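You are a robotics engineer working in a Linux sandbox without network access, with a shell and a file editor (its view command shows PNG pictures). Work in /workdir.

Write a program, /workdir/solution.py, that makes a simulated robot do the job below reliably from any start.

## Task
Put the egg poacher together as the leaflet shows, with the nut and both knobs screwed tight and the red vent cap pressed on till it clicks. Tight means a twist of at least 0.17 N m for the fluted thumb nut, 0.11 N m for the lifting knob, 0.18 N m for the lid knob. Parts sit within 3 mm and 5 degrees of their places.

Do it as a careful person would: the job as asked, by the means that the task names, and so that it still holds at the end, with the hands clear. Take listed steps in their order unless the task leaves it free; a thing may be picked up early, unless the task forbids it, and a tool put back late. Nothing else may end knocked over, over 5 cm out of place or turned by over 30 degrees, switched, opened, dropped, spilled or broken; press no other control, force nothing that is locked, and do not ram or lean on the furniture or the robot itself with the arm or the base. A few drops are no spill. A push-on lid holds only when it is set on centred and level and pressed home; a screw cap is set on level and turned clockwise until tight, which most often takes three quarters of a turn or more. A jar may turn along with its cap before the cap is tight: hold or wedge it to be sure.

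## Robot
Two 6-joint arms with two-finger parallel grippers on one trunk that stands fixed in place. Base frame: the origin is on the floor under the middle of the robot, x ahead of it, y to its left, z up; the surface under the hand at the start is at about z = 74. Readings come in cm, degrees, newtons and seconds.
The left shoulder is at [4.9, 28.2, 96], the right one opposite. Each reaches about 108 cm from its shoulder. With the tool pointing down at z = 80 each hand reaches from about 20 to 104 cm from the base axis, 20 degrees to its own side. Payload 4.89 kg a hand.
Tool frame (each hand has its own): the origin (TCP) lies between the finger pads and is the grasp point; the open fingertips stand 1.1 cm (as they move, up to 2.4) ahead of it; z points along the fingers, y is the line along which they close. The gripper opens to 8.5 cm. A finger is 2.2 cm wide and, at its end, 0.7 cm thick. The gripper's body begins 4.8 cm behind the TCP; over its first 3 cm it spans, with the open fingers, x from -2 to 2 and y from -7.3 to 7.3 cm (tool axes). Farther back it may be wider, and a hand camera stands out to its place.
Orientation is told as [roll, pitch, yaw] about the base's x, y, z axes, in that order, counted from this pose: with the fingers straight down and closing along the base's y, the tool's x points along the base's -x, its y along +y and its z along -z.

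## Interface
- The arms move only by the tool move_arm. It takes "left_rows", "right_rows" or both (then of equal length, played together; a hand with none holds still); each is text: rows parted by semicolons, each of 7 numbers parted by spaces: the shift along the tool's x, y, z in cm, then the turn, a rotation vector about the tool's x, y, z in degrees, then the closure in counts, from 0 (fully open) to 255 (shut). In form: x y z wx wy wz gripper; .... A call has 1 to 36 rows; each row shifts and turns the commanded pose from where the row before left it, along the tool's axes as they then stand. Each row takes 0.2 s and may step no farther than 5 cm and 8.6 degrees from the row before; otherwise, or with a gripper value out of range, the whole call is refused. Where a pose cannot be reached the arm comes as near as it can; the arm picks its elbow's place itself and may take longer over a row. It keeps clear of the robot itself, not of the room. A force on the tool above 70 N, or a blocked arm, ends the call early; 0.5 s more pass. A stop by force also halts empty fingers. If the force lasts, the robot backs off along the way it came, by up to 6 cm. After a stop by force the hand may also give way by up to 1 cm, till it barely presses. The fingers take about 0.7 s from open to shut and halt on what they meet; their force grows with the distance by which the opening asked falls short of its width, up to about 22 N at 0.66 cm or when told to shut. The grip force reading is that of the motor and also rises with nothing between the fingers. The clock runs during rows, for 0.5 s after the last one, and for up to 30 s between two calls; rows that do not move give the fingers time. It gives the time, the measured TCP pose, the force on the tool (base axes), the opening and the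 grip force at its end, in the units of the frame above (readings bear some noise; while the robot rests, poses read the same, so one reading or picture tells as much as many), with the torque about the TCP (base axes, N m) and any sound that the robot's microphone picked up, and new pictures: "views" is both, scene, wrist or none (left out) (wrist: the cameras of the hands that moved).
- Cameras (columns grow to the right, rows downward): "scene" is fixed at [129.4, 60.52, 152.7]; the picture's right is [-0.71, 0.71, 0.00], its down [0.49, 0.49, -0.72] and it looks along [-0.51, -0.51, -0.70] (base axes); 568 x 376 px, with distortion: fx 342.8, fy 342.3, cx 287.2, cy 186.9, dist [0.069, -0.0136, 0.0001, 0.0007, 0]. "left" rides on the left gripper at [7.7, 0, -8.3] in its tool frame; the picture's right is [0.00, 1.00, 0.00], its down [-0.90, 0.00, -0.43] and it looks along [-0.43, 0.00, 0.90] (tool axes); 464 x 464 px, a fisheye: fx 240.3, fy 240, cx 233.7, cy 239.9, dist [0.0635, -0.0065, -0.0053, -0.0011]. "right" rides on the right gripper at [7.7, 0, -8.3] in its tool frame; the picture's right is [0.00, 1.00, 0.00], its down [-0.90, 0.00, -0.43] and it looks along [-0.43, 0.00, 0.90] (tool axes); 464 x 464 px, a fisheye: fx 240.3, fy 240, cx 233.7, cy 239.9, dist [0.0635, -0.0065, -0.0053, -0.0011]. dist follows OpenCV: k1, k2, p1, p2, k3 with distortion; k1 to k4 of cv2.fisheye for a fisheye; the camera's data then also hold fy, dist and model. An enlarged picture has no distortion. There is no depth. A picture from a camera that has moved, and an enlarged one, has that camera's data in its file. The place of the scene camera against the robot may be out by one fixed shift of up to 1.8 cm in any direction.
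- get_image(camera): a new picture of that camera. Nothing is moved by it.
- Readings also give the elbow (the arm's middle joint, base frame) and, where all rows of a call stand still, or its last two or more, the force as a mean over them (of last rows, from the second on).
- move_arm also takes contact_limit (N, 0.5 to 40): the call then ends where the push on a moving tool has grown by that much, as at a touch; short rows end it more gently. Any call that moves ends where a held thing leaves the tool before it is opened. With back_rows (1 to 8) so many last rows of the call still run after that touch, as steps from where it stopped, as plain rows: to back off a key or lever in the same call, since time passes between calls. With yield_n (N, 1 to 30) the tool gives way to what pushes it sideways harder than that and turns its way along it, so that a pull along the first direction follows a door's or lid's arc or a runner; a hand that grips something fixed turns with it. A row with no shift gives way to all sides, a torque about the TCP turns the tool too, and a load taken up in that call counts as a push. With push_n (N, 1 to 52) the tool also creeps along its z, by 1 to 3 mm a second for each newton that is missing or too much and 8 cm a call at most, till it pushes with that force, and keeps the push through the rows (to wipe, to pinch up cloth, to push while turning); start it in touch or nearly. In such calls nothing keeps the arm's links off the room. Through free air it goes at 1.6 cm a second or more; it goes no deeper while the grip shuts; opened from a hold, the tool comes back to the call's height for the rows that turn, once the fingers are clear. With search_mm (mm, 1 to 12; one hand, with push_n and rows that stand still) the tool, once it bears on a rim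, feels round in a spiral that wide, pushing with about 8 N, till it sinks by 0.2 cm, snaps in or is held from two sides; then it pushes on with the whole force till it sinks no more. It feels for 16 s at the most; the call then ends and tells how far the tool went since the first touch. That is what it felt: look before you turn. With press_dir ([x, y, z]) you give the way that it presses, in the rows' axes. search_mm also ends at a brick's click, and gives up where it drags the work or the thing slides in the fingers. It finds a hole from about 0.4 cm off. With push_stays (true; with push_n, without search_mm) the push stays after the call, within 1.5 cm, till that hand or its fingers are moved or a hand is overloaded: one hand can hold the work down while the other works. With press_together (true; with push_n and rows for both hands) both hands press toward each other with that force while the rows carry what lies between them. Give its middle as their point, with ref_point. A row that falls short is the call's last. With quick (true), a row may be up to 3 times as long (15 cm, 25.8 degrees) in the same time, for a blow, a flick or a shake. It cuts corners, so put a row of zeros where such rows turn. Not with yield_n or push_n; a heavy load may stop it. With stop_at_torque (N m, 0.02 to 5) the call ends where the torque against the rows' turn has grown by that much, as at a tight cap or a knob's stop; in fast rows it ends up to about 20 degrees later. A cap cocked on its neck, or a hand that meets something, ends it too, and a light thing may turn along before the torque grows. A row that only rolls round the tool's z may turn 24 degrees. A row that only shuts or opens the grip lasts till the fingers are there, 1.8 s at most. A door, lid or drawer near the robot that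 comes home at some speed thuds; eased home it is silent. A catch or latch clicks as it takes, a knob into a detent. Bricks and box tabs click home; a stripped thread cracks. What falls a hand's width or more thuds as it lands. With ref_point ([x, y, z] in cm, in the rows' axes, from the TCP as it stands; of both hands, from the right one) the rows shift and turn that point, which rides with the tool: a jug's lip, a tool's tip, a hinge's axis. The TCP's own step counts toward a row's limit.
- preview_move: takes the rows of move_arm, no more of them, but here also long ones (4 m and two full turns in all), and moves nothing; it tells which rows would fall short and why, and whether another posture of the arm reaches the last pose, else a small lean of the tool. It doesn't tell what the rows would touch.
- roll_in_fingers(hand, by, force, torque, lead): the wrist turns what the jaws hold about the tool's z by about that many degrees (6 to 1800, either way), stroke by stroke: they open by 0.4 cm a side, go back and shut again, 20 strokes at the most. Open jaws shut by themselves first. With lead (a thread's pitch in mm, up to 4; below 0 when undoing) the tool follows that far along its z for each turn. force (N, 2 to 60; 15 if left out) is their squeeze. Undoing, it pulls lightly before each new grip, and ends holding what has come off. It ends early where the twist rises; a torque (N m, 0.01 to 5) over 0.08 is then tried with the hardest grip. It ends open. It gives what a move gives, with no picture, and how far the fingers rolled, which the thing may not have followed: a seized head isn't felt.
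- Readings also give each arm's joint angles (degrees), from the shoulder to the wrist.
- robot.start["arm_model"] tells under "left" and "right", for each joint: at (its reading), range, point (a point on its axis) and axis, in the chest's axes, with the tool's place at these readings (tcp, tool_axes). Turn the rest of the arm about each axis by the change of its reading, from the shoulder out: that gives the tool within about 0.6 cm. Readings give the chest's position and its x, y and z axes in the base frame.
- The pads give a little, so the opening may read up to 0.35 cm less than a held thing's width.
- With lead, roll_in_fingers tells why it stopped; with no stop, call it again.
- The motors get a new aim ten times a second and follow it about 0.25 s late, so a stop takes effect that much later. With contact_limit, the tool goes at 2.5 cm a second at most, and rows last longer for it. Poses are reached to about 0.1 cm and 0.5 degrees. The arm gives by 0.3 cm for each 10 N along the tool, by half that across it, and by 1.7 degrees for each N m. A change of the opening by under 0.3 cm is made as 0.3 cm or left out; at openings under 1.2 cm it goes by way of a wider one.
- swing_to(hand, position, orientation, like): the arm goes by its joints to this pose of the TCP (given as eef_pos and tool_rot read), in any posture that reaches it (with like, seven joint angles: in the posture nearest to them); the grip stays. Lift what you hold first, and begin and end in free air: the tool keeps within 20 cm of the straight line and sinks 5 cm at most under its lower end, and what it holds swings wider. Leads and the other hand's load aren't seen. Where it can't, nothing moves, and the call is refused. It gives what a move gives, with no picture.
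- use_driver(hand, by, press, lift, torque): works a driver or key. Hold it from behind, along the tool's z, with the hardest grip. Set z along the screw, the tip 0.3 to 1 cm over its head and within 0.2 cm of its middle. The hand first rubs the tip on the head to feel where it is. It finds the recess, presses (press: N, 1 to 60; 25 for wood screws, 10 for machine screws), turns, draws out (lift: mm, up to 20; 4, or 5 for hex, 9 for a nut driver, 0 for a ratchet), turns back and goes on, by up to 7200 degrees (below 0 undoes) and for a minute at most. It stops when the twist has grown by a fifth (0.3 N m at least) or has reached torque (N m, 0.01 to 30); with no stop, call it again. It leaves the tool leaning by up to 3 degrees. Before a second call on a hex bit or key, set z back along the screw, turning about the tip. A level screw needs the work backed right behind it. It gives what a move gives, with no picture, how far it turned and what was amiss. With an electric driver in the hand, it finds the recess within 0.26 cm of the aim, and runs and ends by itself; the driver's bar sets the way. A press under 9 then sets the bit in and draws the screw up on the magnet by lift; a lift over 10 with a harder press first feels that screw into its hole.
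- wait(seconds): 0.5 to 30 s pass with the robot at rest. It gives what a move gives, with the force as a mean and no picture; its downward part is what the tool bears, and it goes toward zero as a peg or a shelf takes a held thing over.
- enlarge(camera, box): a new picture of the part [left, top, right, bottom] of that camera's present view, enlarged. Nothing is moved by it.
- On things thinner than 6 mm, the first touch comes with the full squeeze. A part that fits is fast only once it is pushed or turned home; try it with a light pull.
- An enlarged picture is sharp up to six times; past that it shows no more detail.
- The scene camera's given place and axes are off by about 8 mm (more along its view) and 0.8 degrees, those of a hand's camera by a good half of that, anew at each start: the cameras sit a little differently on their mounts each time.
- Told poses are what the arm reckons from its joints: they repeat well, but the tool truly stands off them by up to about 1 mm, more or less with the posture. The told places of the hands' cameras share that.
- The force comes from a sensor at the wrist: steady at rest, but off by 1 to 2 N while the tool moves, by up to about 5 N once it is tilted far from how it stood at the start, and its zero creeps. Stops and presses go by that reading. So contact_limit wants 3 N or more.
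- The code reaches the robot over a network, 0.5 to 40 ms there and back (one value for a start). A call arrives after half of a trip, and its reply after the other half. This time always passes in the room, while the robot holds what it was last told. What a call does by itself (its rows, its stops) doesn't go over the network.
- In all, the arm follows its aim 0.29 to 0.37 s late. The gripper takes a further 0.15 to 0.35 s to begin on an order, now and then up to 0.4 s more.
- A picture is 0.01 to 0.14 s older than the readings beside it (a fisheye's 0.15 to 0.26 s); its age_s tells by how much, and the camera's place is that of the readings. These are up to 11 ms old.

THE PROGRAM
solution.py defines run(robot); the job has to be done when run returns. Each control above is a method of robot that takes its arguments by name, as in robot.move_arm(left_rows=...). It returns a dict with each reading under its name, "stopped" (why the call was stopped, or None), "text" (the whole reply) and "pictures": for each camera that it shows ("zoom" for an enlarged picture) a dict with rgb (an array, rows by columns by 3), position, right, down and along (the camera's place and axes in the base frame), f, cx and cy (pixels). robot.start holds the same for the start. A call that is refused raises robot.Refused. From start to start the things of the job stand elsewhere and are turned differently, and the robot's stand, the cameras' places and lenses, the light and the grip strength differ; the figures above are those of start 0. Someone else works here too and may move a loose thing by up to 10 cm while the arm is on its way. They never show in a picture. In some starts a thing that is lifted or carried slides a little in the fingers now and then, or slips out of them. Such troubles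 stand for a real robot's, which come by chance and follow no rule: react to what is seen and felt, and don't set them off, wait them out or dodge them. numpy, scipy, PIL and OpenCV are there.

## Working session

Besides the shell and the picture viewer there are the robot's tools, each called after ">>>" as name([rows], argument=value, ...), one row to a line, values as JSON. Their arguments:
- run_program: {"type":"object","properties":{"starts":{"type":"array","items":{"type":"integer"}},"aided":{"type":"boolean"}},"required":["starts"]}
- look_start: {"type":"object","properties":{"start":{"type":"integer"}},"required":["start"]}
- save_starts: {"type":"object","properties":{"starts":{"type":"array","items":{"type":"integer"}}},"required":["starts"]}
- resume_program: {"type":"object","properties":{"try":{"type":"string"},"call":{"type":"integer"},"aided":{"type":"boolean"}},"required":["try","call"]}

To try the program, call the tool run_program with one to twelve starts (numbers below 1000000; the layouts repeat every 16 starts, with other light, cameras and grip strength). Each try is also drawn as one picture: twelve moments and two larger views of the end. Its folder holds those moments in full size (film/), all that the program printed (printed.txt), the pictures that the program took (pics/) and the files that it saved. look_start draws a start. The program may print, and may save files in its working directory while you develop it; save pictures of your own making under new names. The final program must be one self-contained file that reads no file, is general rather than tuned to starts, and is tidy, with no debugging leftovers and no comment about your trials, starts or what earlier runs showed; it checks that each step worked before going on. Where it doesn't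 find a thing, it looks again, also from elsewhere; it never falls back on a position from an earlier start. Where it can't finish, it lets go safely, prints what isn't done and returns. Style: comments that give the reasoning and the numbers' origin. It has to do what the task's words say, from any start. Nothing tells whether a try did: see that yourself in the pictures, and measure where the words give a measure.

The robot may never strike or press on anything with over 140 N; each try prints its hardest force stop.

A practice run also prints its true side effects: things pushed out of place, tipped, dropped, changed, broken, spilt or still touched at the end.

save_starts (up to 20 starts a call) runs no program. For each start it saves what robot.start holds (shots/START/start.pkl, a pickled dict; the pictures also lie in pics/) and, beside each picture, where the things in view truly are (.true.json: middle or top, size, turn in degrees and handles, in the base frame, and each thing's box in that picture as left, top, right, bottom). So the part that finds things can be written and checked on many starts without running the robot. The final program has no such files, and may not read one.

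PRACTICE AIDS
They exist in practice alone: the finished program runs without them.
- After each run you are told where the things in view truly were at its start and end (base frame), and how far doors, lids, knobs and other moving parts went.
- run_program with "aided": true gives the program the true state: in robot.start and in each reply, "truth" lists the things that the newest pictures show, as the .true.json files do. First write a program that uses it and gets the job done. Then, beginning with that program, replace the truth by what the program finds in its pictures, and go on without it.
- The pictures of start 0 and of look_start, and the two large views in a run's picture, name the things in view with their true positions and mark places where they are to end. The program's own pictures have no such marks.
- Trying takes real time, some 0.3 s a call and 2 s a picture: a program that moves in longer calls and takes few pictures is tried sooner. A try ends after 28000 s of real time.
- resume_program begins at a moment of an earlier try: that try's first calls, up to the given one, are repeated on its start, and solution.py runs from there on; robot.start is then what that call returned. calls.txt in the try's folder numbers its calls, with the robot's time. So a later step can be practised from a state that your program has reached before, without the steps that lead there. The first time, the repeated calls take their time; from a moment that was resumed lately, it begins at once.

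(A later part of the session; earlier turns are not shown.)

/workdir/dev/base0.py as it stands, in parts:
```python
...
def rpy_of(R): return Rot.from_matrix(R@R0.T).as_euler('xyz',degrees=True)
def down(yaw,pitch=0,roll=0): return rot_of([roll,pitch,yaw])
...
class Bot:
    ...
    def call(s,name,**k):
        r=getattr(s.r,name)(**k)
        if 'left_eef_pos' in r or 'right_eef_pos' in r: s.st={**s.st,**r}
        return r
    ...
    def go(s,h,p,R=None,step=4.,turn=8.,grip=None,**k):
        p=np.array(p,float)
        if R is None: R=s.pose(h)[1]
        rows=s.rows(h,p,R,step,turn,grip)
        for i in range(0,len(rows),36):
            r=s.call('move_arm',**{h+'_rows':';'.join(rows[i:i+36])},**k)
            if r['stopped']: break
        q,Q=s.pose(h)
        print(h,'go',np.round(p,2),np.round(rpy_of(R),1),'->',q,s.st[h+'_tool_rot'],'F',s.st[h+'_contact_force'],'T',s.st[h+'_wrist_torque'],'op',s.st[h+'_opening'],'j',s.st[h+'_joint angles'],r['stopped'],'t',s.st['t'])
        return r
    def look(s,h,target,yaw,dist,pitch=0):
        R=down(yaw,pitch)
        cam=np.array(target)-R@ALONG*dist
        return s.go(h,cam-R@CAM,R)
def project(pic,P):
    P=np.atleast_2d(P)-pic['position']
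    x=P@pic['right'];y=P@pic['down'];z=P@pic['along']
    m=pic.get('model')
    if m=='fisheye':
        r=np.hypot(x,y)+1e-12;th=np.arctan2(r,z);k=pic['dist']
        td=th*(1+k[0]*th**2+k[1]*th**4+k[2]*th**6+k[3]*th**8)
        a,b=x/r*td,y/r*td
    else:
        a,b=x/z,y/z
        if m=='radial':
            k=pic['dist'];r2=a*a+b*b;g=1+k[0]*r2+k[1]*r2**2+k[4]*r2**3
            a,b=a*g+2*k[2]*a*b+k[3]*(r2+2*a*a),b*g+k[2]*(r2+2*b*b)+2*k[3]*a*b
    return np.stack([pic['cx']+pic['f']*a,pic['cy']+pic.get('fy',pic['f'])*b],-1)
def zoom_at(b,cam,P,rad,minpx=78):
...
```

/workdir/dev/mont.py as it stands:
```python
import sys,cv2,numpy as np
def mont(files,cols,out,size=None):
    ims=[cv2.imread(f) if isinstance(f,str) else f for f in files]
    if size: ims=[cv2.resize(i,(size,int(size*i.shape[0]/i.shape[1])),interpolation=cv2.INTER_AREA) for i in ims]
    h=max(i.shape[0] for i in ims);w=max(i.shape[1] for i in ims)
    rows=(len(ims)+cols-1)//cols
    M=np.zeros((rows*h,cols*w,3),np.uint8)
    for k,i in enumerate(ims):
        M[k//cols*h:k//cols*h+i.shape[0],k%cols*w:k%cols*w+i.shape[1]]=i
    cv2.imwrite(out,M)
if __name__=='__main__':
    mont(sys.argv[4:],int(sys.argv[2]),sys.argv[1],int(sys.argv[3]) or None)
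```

```bash
cd /workdir
mkdir -p src; cat > src/10_geom.py <<'E'
# ----------------------------------------------------------------------------
# Poses: 4x4 matrices in the base frame; lengths in cm, angles in degrees
# ----------------------------------------------------------------------------

# The tool's axes at roll = pitch = yaw = 0, as the interface defines them.
TOOL_DOWN = np.diag([-1.0, 1.0, -1.0, 1.0])


def shift(x=0.0, y=0.0, z=0.0):
    T = np.eye(4)
    T[:3, 3] = x, y, z
    return T


def turn(x=0.0, y=0.0, z=0.0):
    """The pose that turns by this rotation vector."""
    T = np.eye(4)
    T[:3, :3] = cv2.Rodrigues(np.radians([x, y, z]))[0]
    return T


def level(x, y, z, yaw=0.0):
    """An upright pose."""
    c, s = math.cos(math.radians(yaw)), math.sin(math.radians(yaw))
    return np.array([[c, -s, 0, x], [s, c, 0, y], [0, 0, 1, z], [0, 0, 0, 1.0]])


def tool_pose(point, yaw, lean=0.0):
    """Fingers down; with lean they point that far toward the heading yaw."""
    return level(*point, yaw) @ turn(y=-lean) @ TOOL_DOWN


def inv(T):
    out = np.eye(4)
    out[:3, :3] = T[:3, :3].T
    out[:3, 3] = -T[:3, :3].T @ T[:3, 3]
    return out


def apply(T, points):
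    return np.asarray(points, float) @ T[:3, :3].T + T[:3, 3]


def nudge(six):
    """The pose of a small shift and rotation vector."""
    return shift(*six[:3]) @ turn(*six[3:])


def six_of(T):
    return np.r_[T[:3, 3], Rotation.from_matrix(T[:3, :3]).as_rotvec(degrees=True)]


def wrap(angle, period=360.0):
    return (angle + period / 2) % period - period / 2


def yaw_of(T):
    """The heading of a part or tool, from its y axis, which a lean leaves alone."""
    return math.degrees(math.atan2(-T[0, 1], T[1, 1]))


def tilt_of(T):
    return math.degrees(math.acos(min(1.0, T[2, 2])))


def gap(A, B):
    """How far apart two poses are: (cm, degrees)."""
    d = six_of(inv(A) @ B)
    return np.linalg.norm(d[:3]), np.linalg.norm(d[3:])


def flat_gap(A, B):
    return math.hypot(A[0, 3] - B[0, 3], A[1, 3] - B[1, 3])


E
cat > src/20_shape.py <<'E'
# ----------------------------------------------------------------------------
# Shapes: unions of convex solids, plus crisp lines such as the rims of holes
# ----------------------------------------------------------------------------

def ring(radius, z, x=0.0, y=0.0, n=48):
    a = np.arange(n) * 2 * np.pi / n
    return np.c_[x + radius * np.cos(a), y + radius * np.sin(a), np.full(n, float(z))]


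def lathe(profile, x=0.0, y=0.0, n=48):
    """The corners of a turned solid, from its (radius, height) pairs."""
    return np.vstack([ring(r, z, x, y, n) for r, z in profile])


def rod(radius, z0, z1, x=0.0, y=0.0, n=48):
    return lathe([(radius, z0), (radius, z1)], x, y, n)


def rounded(radius, z0, z1, fillet, below=0.0):
    """The profile of a rod whose upper and lower edges are rounded."""
    a = np.radians([0, 22.5, 45, 67.5, 90])
    top = zip(radius - fillet * (1 - np.cos(a)), z1 - fillet * (1 - np.sin(a)))
    foot = zip(radius - below * (1 - np.cos(a)), z0 + below * (1 - np.sin(a)))
    return [*(foot if below else [(radius, z0)]), *top]


def prism(outline, z0, z1):
    return np.array([(x, y, z) for z in (z0, z1) for x, y in outline], float)


def block(x0, x1, y0, y1, z0, z1):
    return prism([(x0, y0), (x1, y0), (x1, y1), (x0, y1)], z0, z1)


class Solid:
    """A convex solid: its faces' planes, and the two faces beside each edge."""

    def __init__(self, corners):
        self.corners = corners
        hull = ConvexHull(corners)
        faces, (a, k) = hull.equations, np.nonzero(hull.neighbors >= 0)
        b = hull.neighbors[a, k]
        bend = np.einsum("ij,ij->i", faces[a, :3], faces[b, :3])
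        keep = (a < b) & (bend < 0.99999)
        a, b, k = a[keep], b[keep], k[keep]
        self.ends = np.c_[hull.simplices[a, (k + 1) % 3], hull.simplices[a, (k + 2) % 3]]
        self.sides = faces[a], faces[b]
        self.crisp = bend[keep] < 0.5          # bent by over 60 degrees
        self.planes = np.unique(faces.round(5), axis=0)

    def edges(self, eye):
        """The outline as seen from eye, and the crisp edges that face it."""
        a, b = (side[:, :3] @ eye + side[:, 3] > 0 for side in self.sides)
        return self.ends[(a != b) | (self.crisp & a)]

    def hides(self, points, eye, swell=-0.02):
        """Which lines of sight pass through the solid, grown by swell."""
        at_point = points @ self.planes[:, :3].T + self.planes[:, 3] - swell
        slope = (eye - points) @ self.planes[:, :3].T
        cross = -at_point / np.where(abs(slope) < 1e-9, 1e-9, slope)
        enter = np.where(slope <= -1e-9, cross, 0).max(1)
        leave = np.where(slope > -1e-9, cross, 1).min(1)
        return np.maximum(enter, 0) < np.minimum(leave, 1)


class Shape:
    """What a camera sees of a part. Edges below floor are left out, since
    shadows and the table's reflection blur them."""

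    def __init__(self, solids=(), lines=(), floor=0.05):
        self.solids = [Solid(s) for s in solids]
        self.floor = floor
        self.corners = np.vstack([*solids, *lines])
        self.first = np.cumsum([0] + [len(s) for s in (*solids, *lines)])
        loops = [np.arange(a, b) for a, b in zip(self.first[len(solids):], self.first[len(solids) + 1:])]
        self.lines = [np.c_[i, np.roll(i, -1)] for i in loops]
        low, high = self.corners.min(0), self.corners.max(0)
        self.middle, self.radius = (low + high) / 2, max(high - low) / 2

    def edge_points(self, eye, spacing):
        """Points on the edges visible from eye, and the edges' directions."""
        ends = np.vstack([s.edges(eye) + i for s, i in zip(self.solids, self.first)] + self.lines)
        a, b = self.corners[ends[:, 0]], self.corners[ends[:, 1]]
        length = np.linalg.norm(b - a, axis=1)
        total = np.cumsum(length)
        at = np.arange(spacing / 2, total[-1], spacing)
        k = np.searchsorted(total, at)
        along = (b - a)[k] / length[k, None]
        points = b[k] - along * (total[k] - at)[:, None]
        seen = points[:, 2] > self.floor
        for solid in self.solids:
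            seen[seen] = ~solid.hides(points[seen], eye)
        return points[seen], along[seen]


E
cat > src/30_view.py <<'E'
# ----------------------------------------------------------------------------
# Pictures, and fitting a shape's edges to them
# ----------------------------------------------------------------------------

def sample(image, uv):
    """The image's values at these pixels; uv is rows x columns x 2."""
    return cv2.remap(image, uv.astype(np.float32), None, cv2.INTER_LINEAR, borderMode=cv2.BORDER_REPLICATE)


class View:
    """A picture with its camera. mount corrects the told place of the camera;
    blinds are (solid, pose) pairs that stand in front of it."""

    def __init__(self, picture, mount=np.eye(4), blinds=()):
        self.lens = {k: v for k, v in picture.items() if k != "rgb"}
        self.rgb = picture["rgb"]
        self.told = shift(*picture["position"])
        u, _, vt = np.linalg.svd(np.c_[picture["right"], picture["down"], picture["along"]])
        self.told[:3, :3] = u @ vt
        self.pose = self.told @ mount
        self.blinds = list(blinds)

    def pixels(self, points, pose=None):
        x, y, z = np.moveaxis(apply(inv(self.pose if pose is None else pose), points), -1, 0)
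        lens = self.lens
        k = lens.get("dist")
        if lens.get("model") == "fisheye":
            r = np.hypot(x, y) + 1e-9
            angle = np.minimum(np.arctan2(r, z), 1.4)
            scale = angle * np.polyval([*k[::-1], 1], angle ** 2) / r
            a, b = x * scale, y * scale
        else:
            a, b = x / np.maximum(z, 1e-3), y / np.maximum(z, 1e-3)
            if k is not None:
                r2 = np.minimum(a * a + b * b, 2.0)
                scale = np.polyval([k[4], k[1], k[0], 1], r2)
                a, b = (a * scale + 2 * k[2] * a * b + k[3] * (r2 + 2 * a * a),
                        b * scale + 2 * k[3] * a * b + k[2] * (r2 + 2 * b * b))
        return np.stack([lens["cx"] + lens["f"] * a, lens["cy"] + lens.get("fy", lens["f"]) * b], -1)

    def inside(self, uv, border=4):
        h, w = self.rgb.shape[:2]
        ok = (uv.min(-1) > border) & (uv[..., 0] < w - 1 - border) & (uv[..., 1] < h - 1 - border)
        if self.lens.get("model") == "fisheye":      # its corners are black
            ok &= np.hypot(uv[..., 0] - self.lens["cx"], uv[..., 1] - self.lens["cy"]) < 0.55 * w
        return ok

    def unhidden(self, points):
        seen = np.ones(len(points), bool)
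        for solid, pose in self.blinds:
            back = inv(pose)
            seen[seen] = ~solid.hides(apply(back, points[seen]), apply(back, self.pose[:3, 3]), 0.12)
        return seen

    def pixel_size(self, point):
        return np.linalg.norm(point - self.pose[:3, 3]) / self.lens["f"]

    @cached_property
    def tones(self):
        """Brightness, redness and yellowness as logarithms, so that neither
        exposure nor colour cast changes an edge's strength. The two colours
        count more, because wood grain and shadows are mostly brightness."""
        r, g, b = cv2.split(np.log(cv2.GaussianBlur(self.rgb.astype(np.float32), (0, 0), 0.7) + 25))
        return cv2.merge([(r + g + b) / 3, 1.5 * (r - g), 1.0 * (g - b)])

    def slopes(self, blur):
        tones = cv2.GaussianBlur(self.tones, (0, 0), blur)
        return [cv2.Sobel(tones, -1, dx, 1 - dx, scale=blur / 8) for dx in (1, 0)]

    def outline(self, shape, pose, count):
        """About count visible edge points of a part: in its own frame, as
        pixels, and the normals there."""
        eye = apply(inv(pose), self.pose[:3, 3])
        spacing = max(2 * self.pixel_size(pose[:3, 3]), 14 * shape.radius / count)
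        points, along = shape.edge_points(eye, spacing)
        placed = apply(pose, points)
        uv = self.pixels(placed)
        way = self.pixels(apply(pose, points + 0.01 * along)) - uv
        size = np.linalg.norm(way, axis=1)
        seen = self.inside(uv) & self.unhidden(placed)
        seen &= size > 0.003 / self.pixel_size(pose[:3, 3])      # not seen end-on
        return points[seen], uv[seen], way[seen, ::-1] * [1, -1] / size[seen, None]

    def edges_near(self, uv, normals, reach):
        """Per point: how far along its normal the best edge lies, and its strength."""
        steps = np.arange(-reach - 1.5, reach + 1.6, 0.5)
        line = uv[:, None] + steps[None, :, None] * normals[:, None]
        beside = normals[:, None, ::-1] * [1, -1]
        tones = sum(sample(self.tones, line + k * beside) for k in (-2, -1, 0, 1, 2)) / 5
        step = np.linalg.norm(tones[:, 4:] - tones[:, :-4], axis=2)
        mid, before, after = step[:, 1:-1], step[:, :-2], step[:, 2:]
        at = steps[3:-3]
        merit = np.sqrt(mid) * np.exp(-0.5 * (at / (0.7 * reach)) ** 2) * ((mid >= before) & (mid > after))
        i, k = np.arange(len(uv)), merit.argmax(1)
        a, b, c = before[i, k], mid[i, k], after[i, k]
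        offset = at[k] + 0.25 * np.clip((a - c) / np.minimum(a - 2 * b + c, -1e-6), -1, 1)
        return offset, b * (merit[i, k] > 0)


# An edge counts fully from this step in tone over two pixels; grain stays under half of it.
EDGE = 0.12
# How far each of a pose's six numbers may stray (one sigma) when a part is fitted.
ON_TABLE = np.array([2, 2, 0.02, 0.02, 0.02, 10])
ANY_HEIGHT = np.array([2, 2, 1, 0.02, 0.02, 10])
ANY_POSE = np.array([1, 1, 1, 5, 5, 10])


def search(shape, view, poses, span, count=160):
    """Slides each pose by up to span cm over the level plane; gives the best
    pose and the share of its outline that meets edges."""
    size = view.pixel_size(poses[0][:3, 3])
    step = max(span / 22, size)
    slope_u, slope_v = view.slopes(max(1.0, 0.7 * step / size))
    axis = np.arange(-math.ceil(span / step), math.ceil(span / step) + 1) * step
    moves = np.array([(x, y) for x in axis for y in axis if math.hypot(x, y) <= span + 1e-6])
    best = (0.0, poses[0])
    for pose in poses:
        points, uv, normals = view.outline(shape, pose, count)
        if len(points) < 12:
            continue
        moved = view.pixels(apply(pose, points)[None] + np.c_[moves, np.zeros(len(moves))][:, None])
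        su, sv = sample(slope_u, moved), sample(slope_v, moved)
        nu, nv = normals[None, :, :1], normals[None, :, 1:]
        across = np.linalg.norm(su * nu + sv * nv, axis=2) - 0.5 * np.linalg.norm(su * nv - sv * nu, axis=2)
        scores = (np.tanh(np.maximum(across, 0) * 2 / EDGE) * view.inside(moved)).mean(1)
        k = scores.argmax()
        if scores[k] > best[0]:
            best = (scores[k], shift(*moves[k]) @ pose)
    return best[1], best[0]


def edge_terms(shape, view, pose, reach, count=400):
    """One picture's share in a fit: how far each edge lies from the outline
    (pixels), its weight, and how that changes with the part's and with the
    camera's pose."""
    points, uv, normals = view.outline(shape, pose, count)
    if len(points) < 8:
        return np.zeros(0), np.zeros(0), np.zeros((0, 6)), np.zeros((0, 6))
    offset, strength = view.edges_near(uv, normals, reach)
    placed, probes = apply(pose, points), [nudge(d) for d in np.eye(6) * 0.01]
    by_part = [((view.pixels(apply(pose @ d, points)) - uv) * normals).sum(1) / 0.01 for d in probes]
    by_camera = [((view.pixels(placed, view.pose @ d) - uv) * normals).sum(1) / 0.01 for d in probes]
    return offset, np.clip(2 * strength / EDGE - 0.6, 0, 1), np.array(by_part).T, np.array(by_camera).T


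def robust_step(offset, weight, slopes, reach, sigma, strayed):
    """A Gauss-Newton step that ignores stray edges and keeps near the prior."""
    step = np.zeros(len(sigma))
    for _ in range(4):
        # Neighbouring points share their errors, so each counts as 1.5 px uncertain.
        w = weight / (1 + ((offset - slopes @ step) / (0.25 * reach)) ** 2) ** 2 / 1.5 ** 2
        normal = slopes.T @ (slopes * w[:, None]) + np.diag(1 / sigma ** 2)
        step = np.linalg.solve(normal, slopes.T @ (w * offset) - strayed / sigma ** 2)
    return step


def fit(shape, views, pose, sigma=ON_TABLE, reaches=(7, 5, 3.5, 2.5, 2.5)):
    """Refines a pose; also gives the share of the outline that lies on edges."""
    first = pose
    for reach in reaches:
        offset, weight, slopes, _ = map(np.concatenate, zip(*(edge_terms(shape, v, pose, reach) for v in views)))
        if len(offset) < 20:
            return first, 0.0
        step = robust_step(offset, weight, slopes, reach, sigma, six_of(inv(first) @ pose))
        pose = pose @ nudge(step)
    return pose, float(np.mean(weight * (abs(offset - slopes @ step) < 1.3)))


def fit_mount(shape, views, pose):
    """Finds the camera's error on its mount from several views of one part
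    that stood still. Gives the mount, the part's pose and the share on edges."""
    # Twice the stated errors of a hand camera, for each axis.
    sigma = np.r_[ANY_HEIGHT, 0.5, 0.5, 0.5, 0.6, 0.6, 0.6]
    # Each view is first fitted alone, since the error moves it by many pixels.
    own = [fit(shape, [v], search(shape, v, [pose], 2.0)[0], ANY_POSE * 0.5) for v in views]
    seen = [inv(v.pose) @ p for v, (p, _) in zip(views, own)]
    first, mount = pose, np.eye(4)
    for _ in range(4):
        rows = []
        for view, local in zip(views, seen):
            trial = copy.copy(view)
            trial.pose = view.told @ mount
            points, uv, normals = view.outline(shape, view.pose @ local, 200)
            now = trial.pixels(apply(pose, points))
            moved = [trial.pixels(apply(pose @ nudge(d), points)) for d in np.eye(6) * 0.01]
            moved += [trial.pixels(apply(pose, points), trial.pose @ nudge(d)) for d in np.eye(6) * 0.01]
            rows.append((((uv - now) * normals).sum(1), np.array([((m - now) * normals).sum(1) / 0.01 for m in moved]).T))
        offset, slopes = map(np.concatenate, zip(*rows))
        step = robust_step(offset, np.ones(len(offset)), slopes, 200, sigma, np.r_[six_of(inv(first) @ pose), six_of(mount)])
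        pose, mount = pose @ nudge(step[:6]), mount @ nudge(step[6:])
    shares = []
    for reach in (7, 5, 4, 3):
        for view in views:
            view.pose = view.told @ mount
        offset, weight, a, b = map(np.concatenate, zip(*(edge_terms(shape, v, pose, reach) for v in views)))
        step = robust_step(offset, weight, np.c_[a, b], reach, sigma, np.r_[six_of(inv(first) @ pose), six_of(mount)])
        pose, mount = pose @ nudge(step[:6]), mount @ nudge(step[6:])
    for view in views:
        view.pose = view.told @ mount
    return mount, pose, float(np.mean(weight * (abs(offset) < 1.5)))


E
cat > src/00_head.py <<'E'
import copy
import math
from functools import cached_property

import cv2
import numpy as np
from scipy.spatial import ConvexHull
from scipy.spatial.transform import Rotation


E
cat > dev/e5.py <<'E'
def run(robot):
    b=Bot(robot)
    def orbit(h,P,rad,yaw0,views):
        for dy,pitch,dist in views:
            p,R=b.pose(h)
            b.look(h,P,yaw0+dy,dist,pitch)
            b.call('wait',seconds=0.5)
            zoom_at(b,h,P,rad)
    def up(h,yaw=None):
        p,R=b.pose(h); b.go(h,[p[0],p[1],106],down(rpy_of(R)[2]))
    V=[(-135,0,30),(-45,20,24),(0,-20,32),(45,0,24),(135,15,30)]
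    b.go('right',[55,-45,110],down(-90))
    orbit('right',[54.9,-45,74.9],0.1,0,[])
    orbit('right',[54.9,-39.3,74.9],10,0,[(-120,0,34),(-60,15,27),(0,-15,30),(0,20,24),(150-90,0,34)]);up('right')
    orbit('right',[68.6,-19.4,74.6],3.3,0,[(60,0,22),(0,0,24),(-60,-10,24)]);up('right')
    orbit('right',[81.4,-26.5,75.5],3,0,[(0,-25,24),(60,0,22),(-60,0,24)]);up('right')
    orbit('right',[97.4,-27.1,77],11,0,[(-30,-10,32),(30,-10,32),(0,-35,30)])
    orbit('right',[97.4,-27.1,78],3.5,0,[(0,-35,24),(30,-25,24)])
    orbit('right',[91.7,-26,77],3,0,[(0,-35,24),(-30,-25,24)]);up('right')
    b.go('right',[55,-45,110],down(0))
    b.go('left',[64,40,110],down(-90))
    orbit('left',[75.7,37.6,76.4],4.3,0,[(-135,0,26),(-45,20,22),(0,-25,26),(45,0,22),(135,10,26)]);up('left')
    b.go('left',[64,40,110],down(60))
    orbit('left',[54.4,38.7,76.9],10,0,[(0,0,32),(-60,-10,30),(-120,-10,30)])
    orbit('left',[54.4,38.7,77],3.5,0,[(-120,-30,24),(-60,-20,24)]);up('left')
    orbit('left',[73.6,17.3,75.2],2,0,[(-90,-25,22),(-30,0,22),(-140,0,22)]);up('left')
    orbit('left',[71.9,24.3,74.8],2,0,[(-90,-25,22),(-30,0,22)]);up('left')
    orbit('left',[99.6,29.5,74.8],10,0,[(-30,-10,28),(30,-10,28),(0,-30,28)]);up('left')
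    orbit('left',[100.4,10.5,75.2],2,0,[(-20,-25,24),(20,-20,26)]);up('left')
    orbit('left',[78.8,10,80],4,0,[(-90,10,22),(-40,-25,24),(-140,-20,24)])
    orbit('left',[79.8,-2.7,78],11,0,[(-140,0,30),(-90,0,30),(-40,0,30)]);up('left')
E
cat dev/base0.py dev/e5.py > solution.py; sed -i "s/^        print(h,'go'/        if r['stopped']: print(h,'go'/" solution.py
```

```text
(no output)
```

>>> run_program(starts=[0], aided=true)

```text
start 0: the program ran to its end; ended at 181 s after 149 calls; force stops 0; side effects: none; picture: runs/007_start0/film.png
truly, at the start (base frame, cm): poacher pan middle [79.6, 0.1, 77.5], turned 95.0 degrees; pan handle middle [99.6, 29.5, 74.8], turned 104.0 degrees; three-armed trivet middle [54.4, 38.7, 76.9], turned -8.0 degrees; cup plate middle [54.9, -39.3, 74.9], turned -82.0 degrees; poaching cup middle [63.6, -4.1, 76.4], turned -2.0 degrees; poaching cup middle [82.0, 24.0, 76.4], turned -59.0 degrees; poaching cup middle [75.7, 37.6, 76.4], turned 1.0 degrees; poaching cup middle [91.2, 49.1, 76.4], turned -158.0 degrees; poacher lid middle [97.4, -27.1, 77.4], turned -101.0 degrees; finger guard middle [68.6, -19.4, 74.6], turned -118.0 degrees; fluted thumb nut middle [73.6, 17.3, 75.2], turned 156.0 degrees; lifting knob middle [100.4, 10.5, 75.2], turned -27.0 degrees; lid knob middle [81.4, -26.5, 75.5], turned -168.0 degrees; vent cap middle [71.9, 24.3, 74.8], turned 58.0 degrees; leaflet middle [49.1, -1.0, 87.3], turned 90.0 degrees
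truly, at the end (base frame, cm): poacher pan middle [79.6, 0.1, 77.5], turned 95.0 degrees; pan handle middle [99.6, 29.5, 74.8], turned 104.0 degrees; three-armed trivet middle [54.4, 38.7, 76.9], turned -8.0 degrees; cup plate middle [54.9, -39.3, 74.9], turned -82.0 degrees; poaching cup middle [63.6, -4.1, 76.4], turned -2.0 degrees; poaching cup middle [82.0, 24.0, 76.4], turned -59.0 degrees; poaching cup middle [75.7, 37.6, 76.4], turned 1.0 degrees; poaching cup middle [91.2, 49.1, 76.4], turned -158.0 degrees; poacher lid middle [97.4, -27.1, 77.4], turned -101.0 degrees; finger guard middle [68.6, -19.4, 74.6], turned -118.0 degrees; fluted thumb nut middle [73.6, 17.3, 75.2], turned 156.0 degrees; lifting knob middle [100.4, 10.5, 75.2], turned -27.0 degrees; lid knob middle [81.4, -26.5, 75.5], turned -168.0 degrees; vent cap middle [71.9, 24.3, 74.8], turned 58.0 degrees; leaflet middle [49.1, -1.0, 87.3], turned 90.0 degrees
```

```bash
cd /workdir; ls runs/007_start0/pics/*zoom.png | wc -l
```

```text
44
```

```bash
cd /workdir; cat > dev/lib.py <<'E'
import sys,glob,json,os
sys.path.insert(0,'/workdir/dev')
for f in sorted(glob.glob('/workdir/src/[0-8]*.py')): exec(compile(open(f).read(),f,'exec'))
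from mont import mont
from scipy.spatial import cKDTree
def load(f):
    d=json.load(open(f.replace('.png','.json')))
    d={k:(np.array(v) if isinstance(v,list) else v) for k,v in d.items()}
    d['rgb']=np.ascontiguousarray(cv2.imread(f)[:,:,::-1])
    return d
def draw(view,items,gain=1.3,col=(0,255,0),count=500):
    im=cv2.convertScaleAbs(np.ascontiguousarray(view.rgb[:,:,::-1]),alpha=gain)
    for shape,pose in items:
        p,uv,n=view.outline(shape,pose,count)
        for u in uv: 
            im[int(round(u[1])),int(round(u[0]))]=col
    return im
def fitdims(make,par,free,views,pose,sigma=ANY_HEIGHT,mount=None,reaches=(14,10,7,5,4,3,3,2.5),sp=0.3):
    par=dict(par);first=pose;p0=dict(par)
    for reach in reaches:
        sh=make(**par);pert=[make(**{**par,k:par[k]+0.01}) for k in free]
        O=[];W=[];J=[]
        for v in views:
            if mount is not None: v.pose=v.told@mount
            o,w,a,b=edge_terms(sh,v,pose,reach)
            if not len(o): continue
            pts,uv,n=v.outline(sh,pose,400)
            eye=apply(inv(pose),v.pose[:3,3]);cols=[]
            for s2 in pert:
                q,al=s2.edge_points(eye,0.01);d,i=cKDTree(q).query(pts)
                cols.append(np.where(d<0.03,((v.pixels(apply(pose,q[i]))-uv)*n).sum(1)/0.01,0))
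            O.append(o);W.append(w);J.append(np.c_[a,b,np.array(cols).T.reshape(len(o),-1)])
        O,W,J=map(np.concatenate,(O,W,J))
        sg=np.r_[sigma,[0.5 if mount is not None else 1e-5]*6,[sp]*len(free)]
        st=robust_step(O,W,J,reach,sg,np.r_[six_of(inv(first)@pose),six_of(mount) if mount is not None else np.zeros(6),[par[k]-p0[k] for k in free]])
        pose=pose@nudge(st[:6])
        if mount is not None: mount=mount@nudge(st[6:12])
        for k,d in zip(free,st[12:]): par[k]+=d
    print({k:round(float(par[k]),3) for k in free},'pose',pose[:3,3].round(3),round(yaw_of(pose),2),'share',np.mean(W*(abs(O)<1.3)).round(2),'med',np.median(abs(O[W>.5])).round(2), '' if mount is None else six_of(mount).round(3))
    return par,pose,mount
E
cat > dev/g1.py <<'E'
from lib import *
import pickle
fs=sorted(glob.glob('/workdir/runs/007_start0/pics/*_zoom.png'))
names=['plate']*5+['guard']*3+['knob']*3+['lid']*3+['boss']*2+['vent']*2+['cup']*5+['trivet']*3+['post']*2+['nut']*3+['cap']*2+['handle']*3+['lift']*2+['bracket']*3+['pan']*3
V={}
for n,f in zip(names,fs): V.setdefault(n,[]).append(View(load(f)))
def plate(R=8.85,t=0.3,rh=1.1,H=1.8,rb=0.42,rc=3.0,d=5.3):
    return Shape([rod(R,0,t,n=96),rod(rh,t,H)],[ring(rb,H)]+[ring(rc,t,d*np.cos(a),d*np.sin(a)) for a in np.radians([45,135,225,315])])
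def cup(R=3.4,ri=2.7,z0=2.5,z1=2.8,x0=2.9,x1=3.35,w=0.9,H=4.8):
    return Shape([rod(R,z0,z1),block(x0,x1,-w,w,z1,H)],[ring(ri,z1)])
if __name__=='__main__':
    m,p,s=fit_mount(plate(),V['plate'],level(54.9,-39.3,74,8));print(six_of(m).round(3),p[:3,3],yaw_of(p),s)
    par,p,mr=fitdims(plate,dict(R=8.85,t=0.3,rh=1.1,H=1.8,rb=0.42,rc=3.0,d=5.3),['R','t','rh','rb','rc','d','H'],V['plate'],p,mount=m)
    ims=[draw(v,[(plate(**par),p)]) for v in V['plate'][:3]]
    m,p,s=fit_mount(cup(),V['cup'],level(75.7,37.6,74,181));print(six_of(m).round(3),p[:3,3],yaw_of(p),s)
    par,p,ml=fitdims(cup,dict(R=3.4,ri=2.7,z0=2.5,z1=2.8,x0=2.9,x1=3.35,w=0.9,H=4.8),['R','ri','z0','z1','x0','x1','w'],V['cup'],p,mount=m)
    ims+=[draw(v,[(cup(**par),p)],col=(255,0,0)) for v in V['cup'][:3]]
    mont(ims,3,'/workdir/pics/m.png')
    pickle.dump((ml,mr),open('/workdir/dev/mounts.pkl','wb'))
E
cd dev; time python3 g1.py
```

```text
[ 0.03  -0.381  0.321  0.496  0.046  0.497] [ 54.8191788  -39.45851124  73.92999795] 7.513899033746946 0.760014533996582
{'R': 8.798, 't': 0.319, 'rh': 1.093, 'rb': 0.401, 'rc': 3.03, 'd': 5.166, 'H': 1.84} pose [ 54.824 -39.455  73.875] 7.49 share 0.97 med 0.23 [ 0.013 -0.347  0.528  0.569  0.074  0.51 ]
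[-0.73   0.277 -0.171  0.355  0.528 -0.466] [75.66350255 37.48094592 74.11842055] -178.9142723535083 0.7230660319328308
{'R': 3.382, 'ri': 2.688, 'z0': 2.617, 'z1': 2.914, 'x0': 2.724, 'x1': 3.288, 'w': 0.829} pose [75.666 37.483 74.002] -178.75 share 0.71 med 0.35 [-0.718  0.282 -0.051  0.371  0.51  -0.375]
real	0m13.143s
user	0m20.681s
sys	0m2.174s
```

View /workdir/pics/m.png

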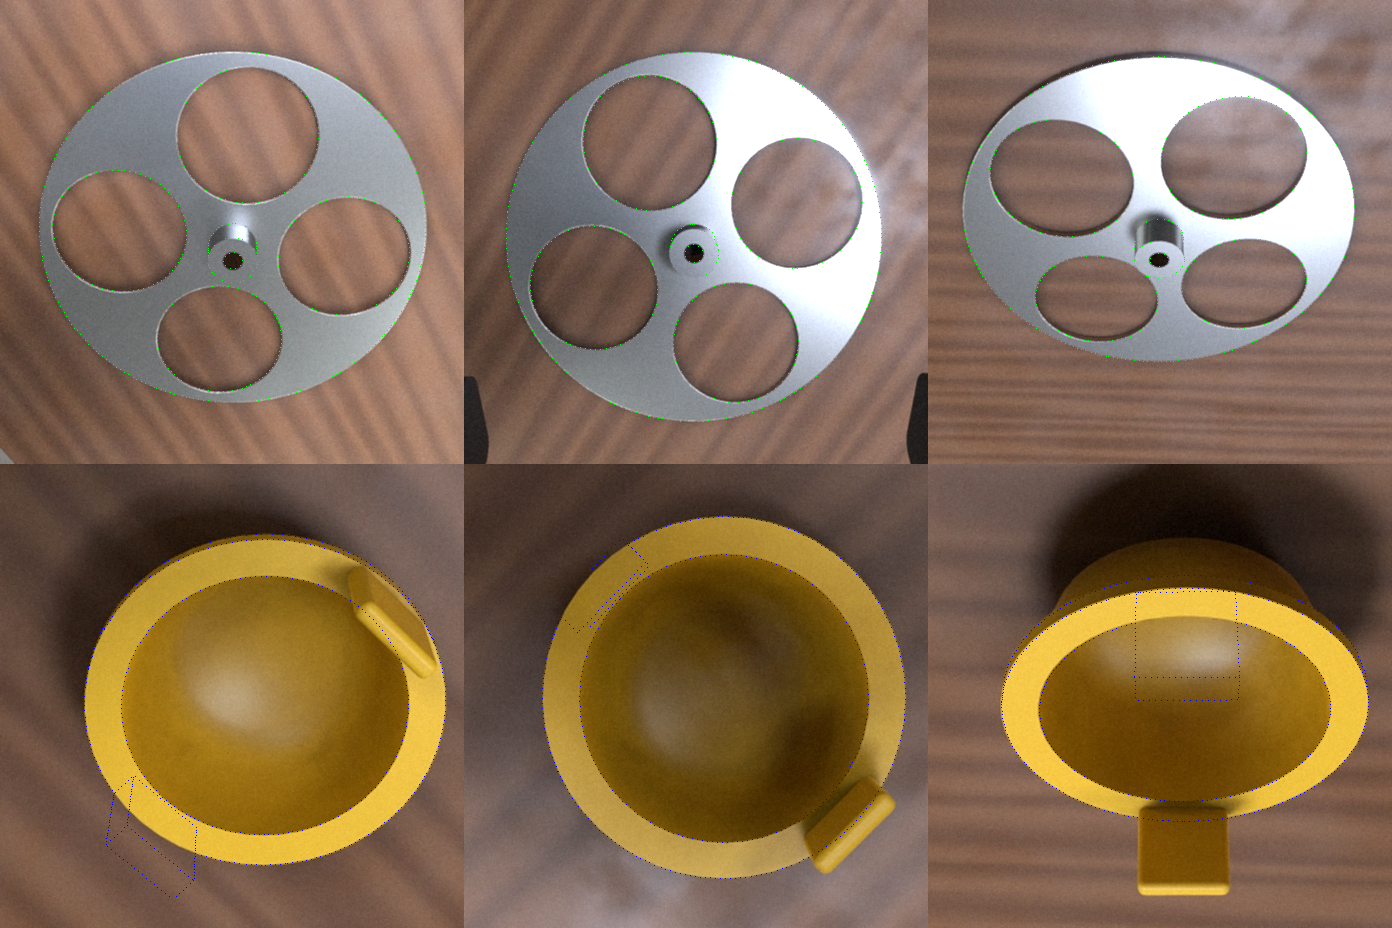

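```bash
cd /workdir/dev; cat > g2.py <<'E'
from g1 import *
def tab(x0,x1,w,z0,H,f=0.15):
    pts=[]
    for a in np.radians([0,30,60,90]):
        i=f*(1-np.cos(a));z=H-f*(1-np.sin(a))
        for b in np.radians([0,30,60,90]):
            r=f-i
            for sx,cx in((1,x1-f),(-1,x0+f)):
                for sy in(1,-1):
                    pts.append((cx+sx*r*np.cos(b),sy*(w-f+r*np.sin(b)),z))
                    if a==0: pts.append((cx+sx*r*np.cos(b),sy*(w-f+r*np.sin(b)),z0))
    return np.array(pts)
def cup(R=3.4,ri=2.7,z0=2.6,z1=2.9,x0=2.9,x1=3.35,w=0.9,H=4.8):
    return Shape([rod(R,z0,z1),tab(x0,x1,w,z1,H)],[ring(ri,z1)])
ml,mr=pickle.load(open('mounts.pkl','rb'))
import inspect
def D(f): return {k:v.default for k,v in inspect.signature(f).parameters.items()}
def guard(R=2.8,t=0.4,rh=1.1,H=1.2,rb=0.45): return Shape([rod(R,0,t),rod(rh,t,H)],[ring(rb,H)])
def knob(R=2.0,z0=1.5,H=3.0,f=0.4,fb=0.4,rn=1.0): return Shape([lathe(rounded(R,z0,H,f,fb)),rod(rn,0,z0)])
def stud(r,z0,z1,x=0,c=0.1): return lathe([(r,z0),(r,z1-c),(r-c,z1)],x,0,24)
def lid(R=9.8,z0=0.8,z1=1.2,ri=8.6,rb=1.3,zb0=3.3,zb=4.7,rs=0.3,H=6.9,xv=5.8,rv=1.0,zv0=2.2,zv=3.2,rp=0.35,zp=4.1):
    return Shape([rod(R,z0,z1,n=96),rod(rb,zb0,zb),stud(rs,zb,H),rod(rv,zv0,zv,xv),stud(rp,zv,zp,xv)],[ring(ri,z1,n=96)])
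def trivet(L=9.0,w=0.5,t=0.5,rh=1.3,zh=0.8,rp=0.8,zp=3.4,rs=0.3,H=5.8):
    return Shape([apply(turn(z=a),block(0,L,-w,w,0,t)) for a in(90,210,330)]+[lathe([(rh,0),(rh,t),(rp,zh)]),rod(rp,zh,zp),stud(rs,zp,H)])
def cap(R=0.9,H=1.7,f=0.25): return Shape([lathe(rounded(R,0,H,f))])
def lobed(n,R,Rb,z0,H,f):
    out=[]
    for r,z in rounded(Rb,z0,H,f):
        for k in range(n):
            a=2*np.pi*k/n
            for b in np.linspace(-np.pi/n,np.pi/n,4): out.append(((R-Rb)*np.cos(a)+r*np.cos(a+b),(R-Rb)*np.sin(a)+r*np.sin(a+b),z))
    return np.array(out)
def nut(R=1.25,Rb=0.5,z0=1.2,H=2.5,f=0.15,rn=0.8): return Shape([lobed(8,R,Rb,z0,H,f),rod(rn,0,z0)])
def lift(R=1.33,Rb=0.5,z0=1.2,H=2.5,f=0.2,rn=0.9): return Shape([lobed(6,R,Rb,z0,H,f),rod(rn,0,z0)])
def handle(a=-1.0,b=16.8,w0=1.1,w1=1.4,x1=13,w2=1.05,H=1.6,r0=0.36,h1=2.4,r2=0.4,h2=15.2):
    o=[(a,-w0),(x1,-w1),(b,-w2),(b,w2),(x1,w1),(a,w0)]
    return Shape([prism(o,0,H)],[ring(r0,H,0,0,24),ring(r0,H,h1,0,24),ring(r2,H,h2,0,24)])
def pan(R=9.6,ri=9.3,H=7.0,xb=15.2,w=1.3,zb0=5.0,zb=5.4,p1=11.2,r1=0.3,z1=6.8,p2=13.7,r2=0.3,z2=7.8):
    return Shape([rod(R,0,H,n=96),block(9.5,xb,-w,w,zb0,zb),stud(r1,zb,z1,p1),stud(r2,zb,z2,p2)],[ring(ri,H,n=96)],floor=2)
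ims=[]
def go(make,views,pose,m,fixed=(),yaws=None,show=2,sigma=ANY_HEIGHT*[1,1,.03,1,1,1],par=None,**k):
    par={**D(make),**(par or {})}
    for v in views: v.pose=v.told@m
    pose,s=search(make(**par),views[0],[pose@turn(z=a) for a in (yaws or [0])],0.6)
    print(make.__name__,end=' ')
    par,p,_=fitdims(make,par,[k for k in par if k not in fixed],views,pose,sigma,**k)
    ims.extend(draw(v,[(make(**par),p)],gain=1.6,count=300) for v in (views[i] for i in show))
    return par,p
if __name__=='__main__':
    par,p,mr=fitdims(plate,dict(R=8.85,t=0.3,rh=1.1,H=1.8,rb=0.42,rc=3.05,d=5.2),['t','rh','rb','rc','d','H'],V['plate'],level(54.82,-39.45,73.93,7.5),mount=mr)
    par,p,ml=fitdims(cup,D(cup),['ri','z0','z1','x0','x1','w','H'],V['cup'],level(75.67,37.48,74,1),ANY_HEIGHT*[1,1,.03,1,1,1],mount=ml)
    pickle.dump((ml,mr),open('/workdir/dev/mounts.pkl','wb'))
    go(guard,V['guard'],level(68.6,-19.4,74),mr,show=[1])
    go(knob,V['knob'],level(81.4,-26.5,74),mr,show=[0])
    go(lid,V['lid']+V['boss']+V['vent'],level(97.4,-27.1,74,169),mr,show=[2,3,5])
    go(trivet,V['trivet']+V['post'],level(54.4+.3,38.7-2,74,-8),ml,yaws=list(range(0,120,4)),show=[1,3])
    go(nut,V['nut'],level(73.6,17.3,74,156),ml,yaws=list(range(0,45,5)),show=[0])
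    go(cap,V['cap'],level(71.9,24.3,74),ml,show=[0])
    go(lift,V['lift'],level(100.4,10.5,74,-27),ml,yaws=list(range(0,60,5)),show=[1])
    go(handle,V['handle'],level(99.6,29.5,74,104)@shift(-7.9),ml,show=[0])
    go(pan,V['pan']+V['bracket'],level(79.6,0.1,74,95)@shift(-2.8),ml,show=[4])
    mont(ims,4,'/workdir/pics/m.png')
E
time python3 g2.py
```

```text
{'t': 0.302, 'rh': 1.096, 'rb': 0.404, 'rc': 3.047, 'd': 5.196, 'H': 1.836} pose [ 54.822 -39.458  73.892] 7.54 share 0.97 med 0.27 [-0.001 -0.359  0.361  0.551  0.094  0.47 ]
{'ri': 2.701, 'z0': 2.614, 'z1': 2.909, 'x0': 2.892, 'x1': 3.291, 'w': 0.879, 'H': 4.818} pose [75.663 37.48  74.   ] 0.77 share 0.88 med 0.32 [-0.7    0.25  -0.161  0.305  0.462 -0.427]
guard {'R': 2.781, 't': 0.399, 'rh': 1.095, 'H': 1.205, 'rb': 0.439} pose [ 68.484 -19.578  74.   ] -0.7 share 0.66 med 0.39 
knob {'R': 1.98, 'z0': 1.566, 'H': 2.969, 'f': 0.306, 'fb': 0.385, 'rn': 1.038} pose [ 81.36  -26.65   73.999] -0.35 share 0.82 med 0.42 
lid {'R': 9.79, 'z0': 0.726, 'z1': 1.063, 'ri': 8.699, 'rb': 1.287, 'zb0': 3.178, 'zb': 4.834, 'rs': 0.31, 'H': 6.934, 'xv': 5.999, 'rv': 0.895, 'zv0': 2.094, 'zv': 3.023, 'rp': 0.399, 'zp': 4.091} pose [ 97.341 -27.239  73.997] 168.4 share 0.81 med 0.36 
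trivet {'L': 8.971, 'w': 0.568, 't': 0.368, 'rh': 1.429, 'zh': 0.711, 'rp': 0.895, 'zp': 3.199, 'rs': 0.391, 'H': 5.809} pose [54.156 36.728 73.995] -8.52 share 0.92 med 0.43 
nut {'R': 1.297, 'Rb': 0.23, 'z0': 1.395, 'H': 2.63, 'f': 0.504, 'rn': 0.776} pose [73.54  17.223 74.003] -159.62 share 0.69 med 0.65 
cap {'R': 0.887, 'H': 1.638, 'f': 0.105} pose [71.841 24.273 73.999] -0.38 share 0.97 med 0.16 
lift {'R': 1.345, 'Rb': 0.545, 'z0': 1.398, 'H': 2.541, 'f': 0.321, 'rn': 0.911} pose [100.409  10.473  74.003] 2.86 share 0.91 med 0.27 
handle {'a': -1.063, 'b': 16.66, 'w0': 1.098, 'w1': 1.379, 'x1': 13.037, 'w2': 0.964, 'H': 1.494, 'r0': 0.315, 'h1': 2.518, 'r2': 0.377, 'h2': 15.14} pose [101.496  21.802  73.999] 103.84 share 0.95 med 0.25 
pan {'R': 9.48, 'ri': 9.482, 'H': 6.909, 'xb': 15.263, 'w': 1.318, 'zb0': 4.758, 'zb': 4.927, 'p1': 11.213, 'r1': 0.293, 'z1': 6.787, 'p2': 13.697, 'r2': 0.207, 'z2': 7.736} pose [79.816 -2.77  73.991] 95.4 share 0.69 med 0.48 
real	1m57.266s
user	3m32.578s
sys	0m16.046s
```

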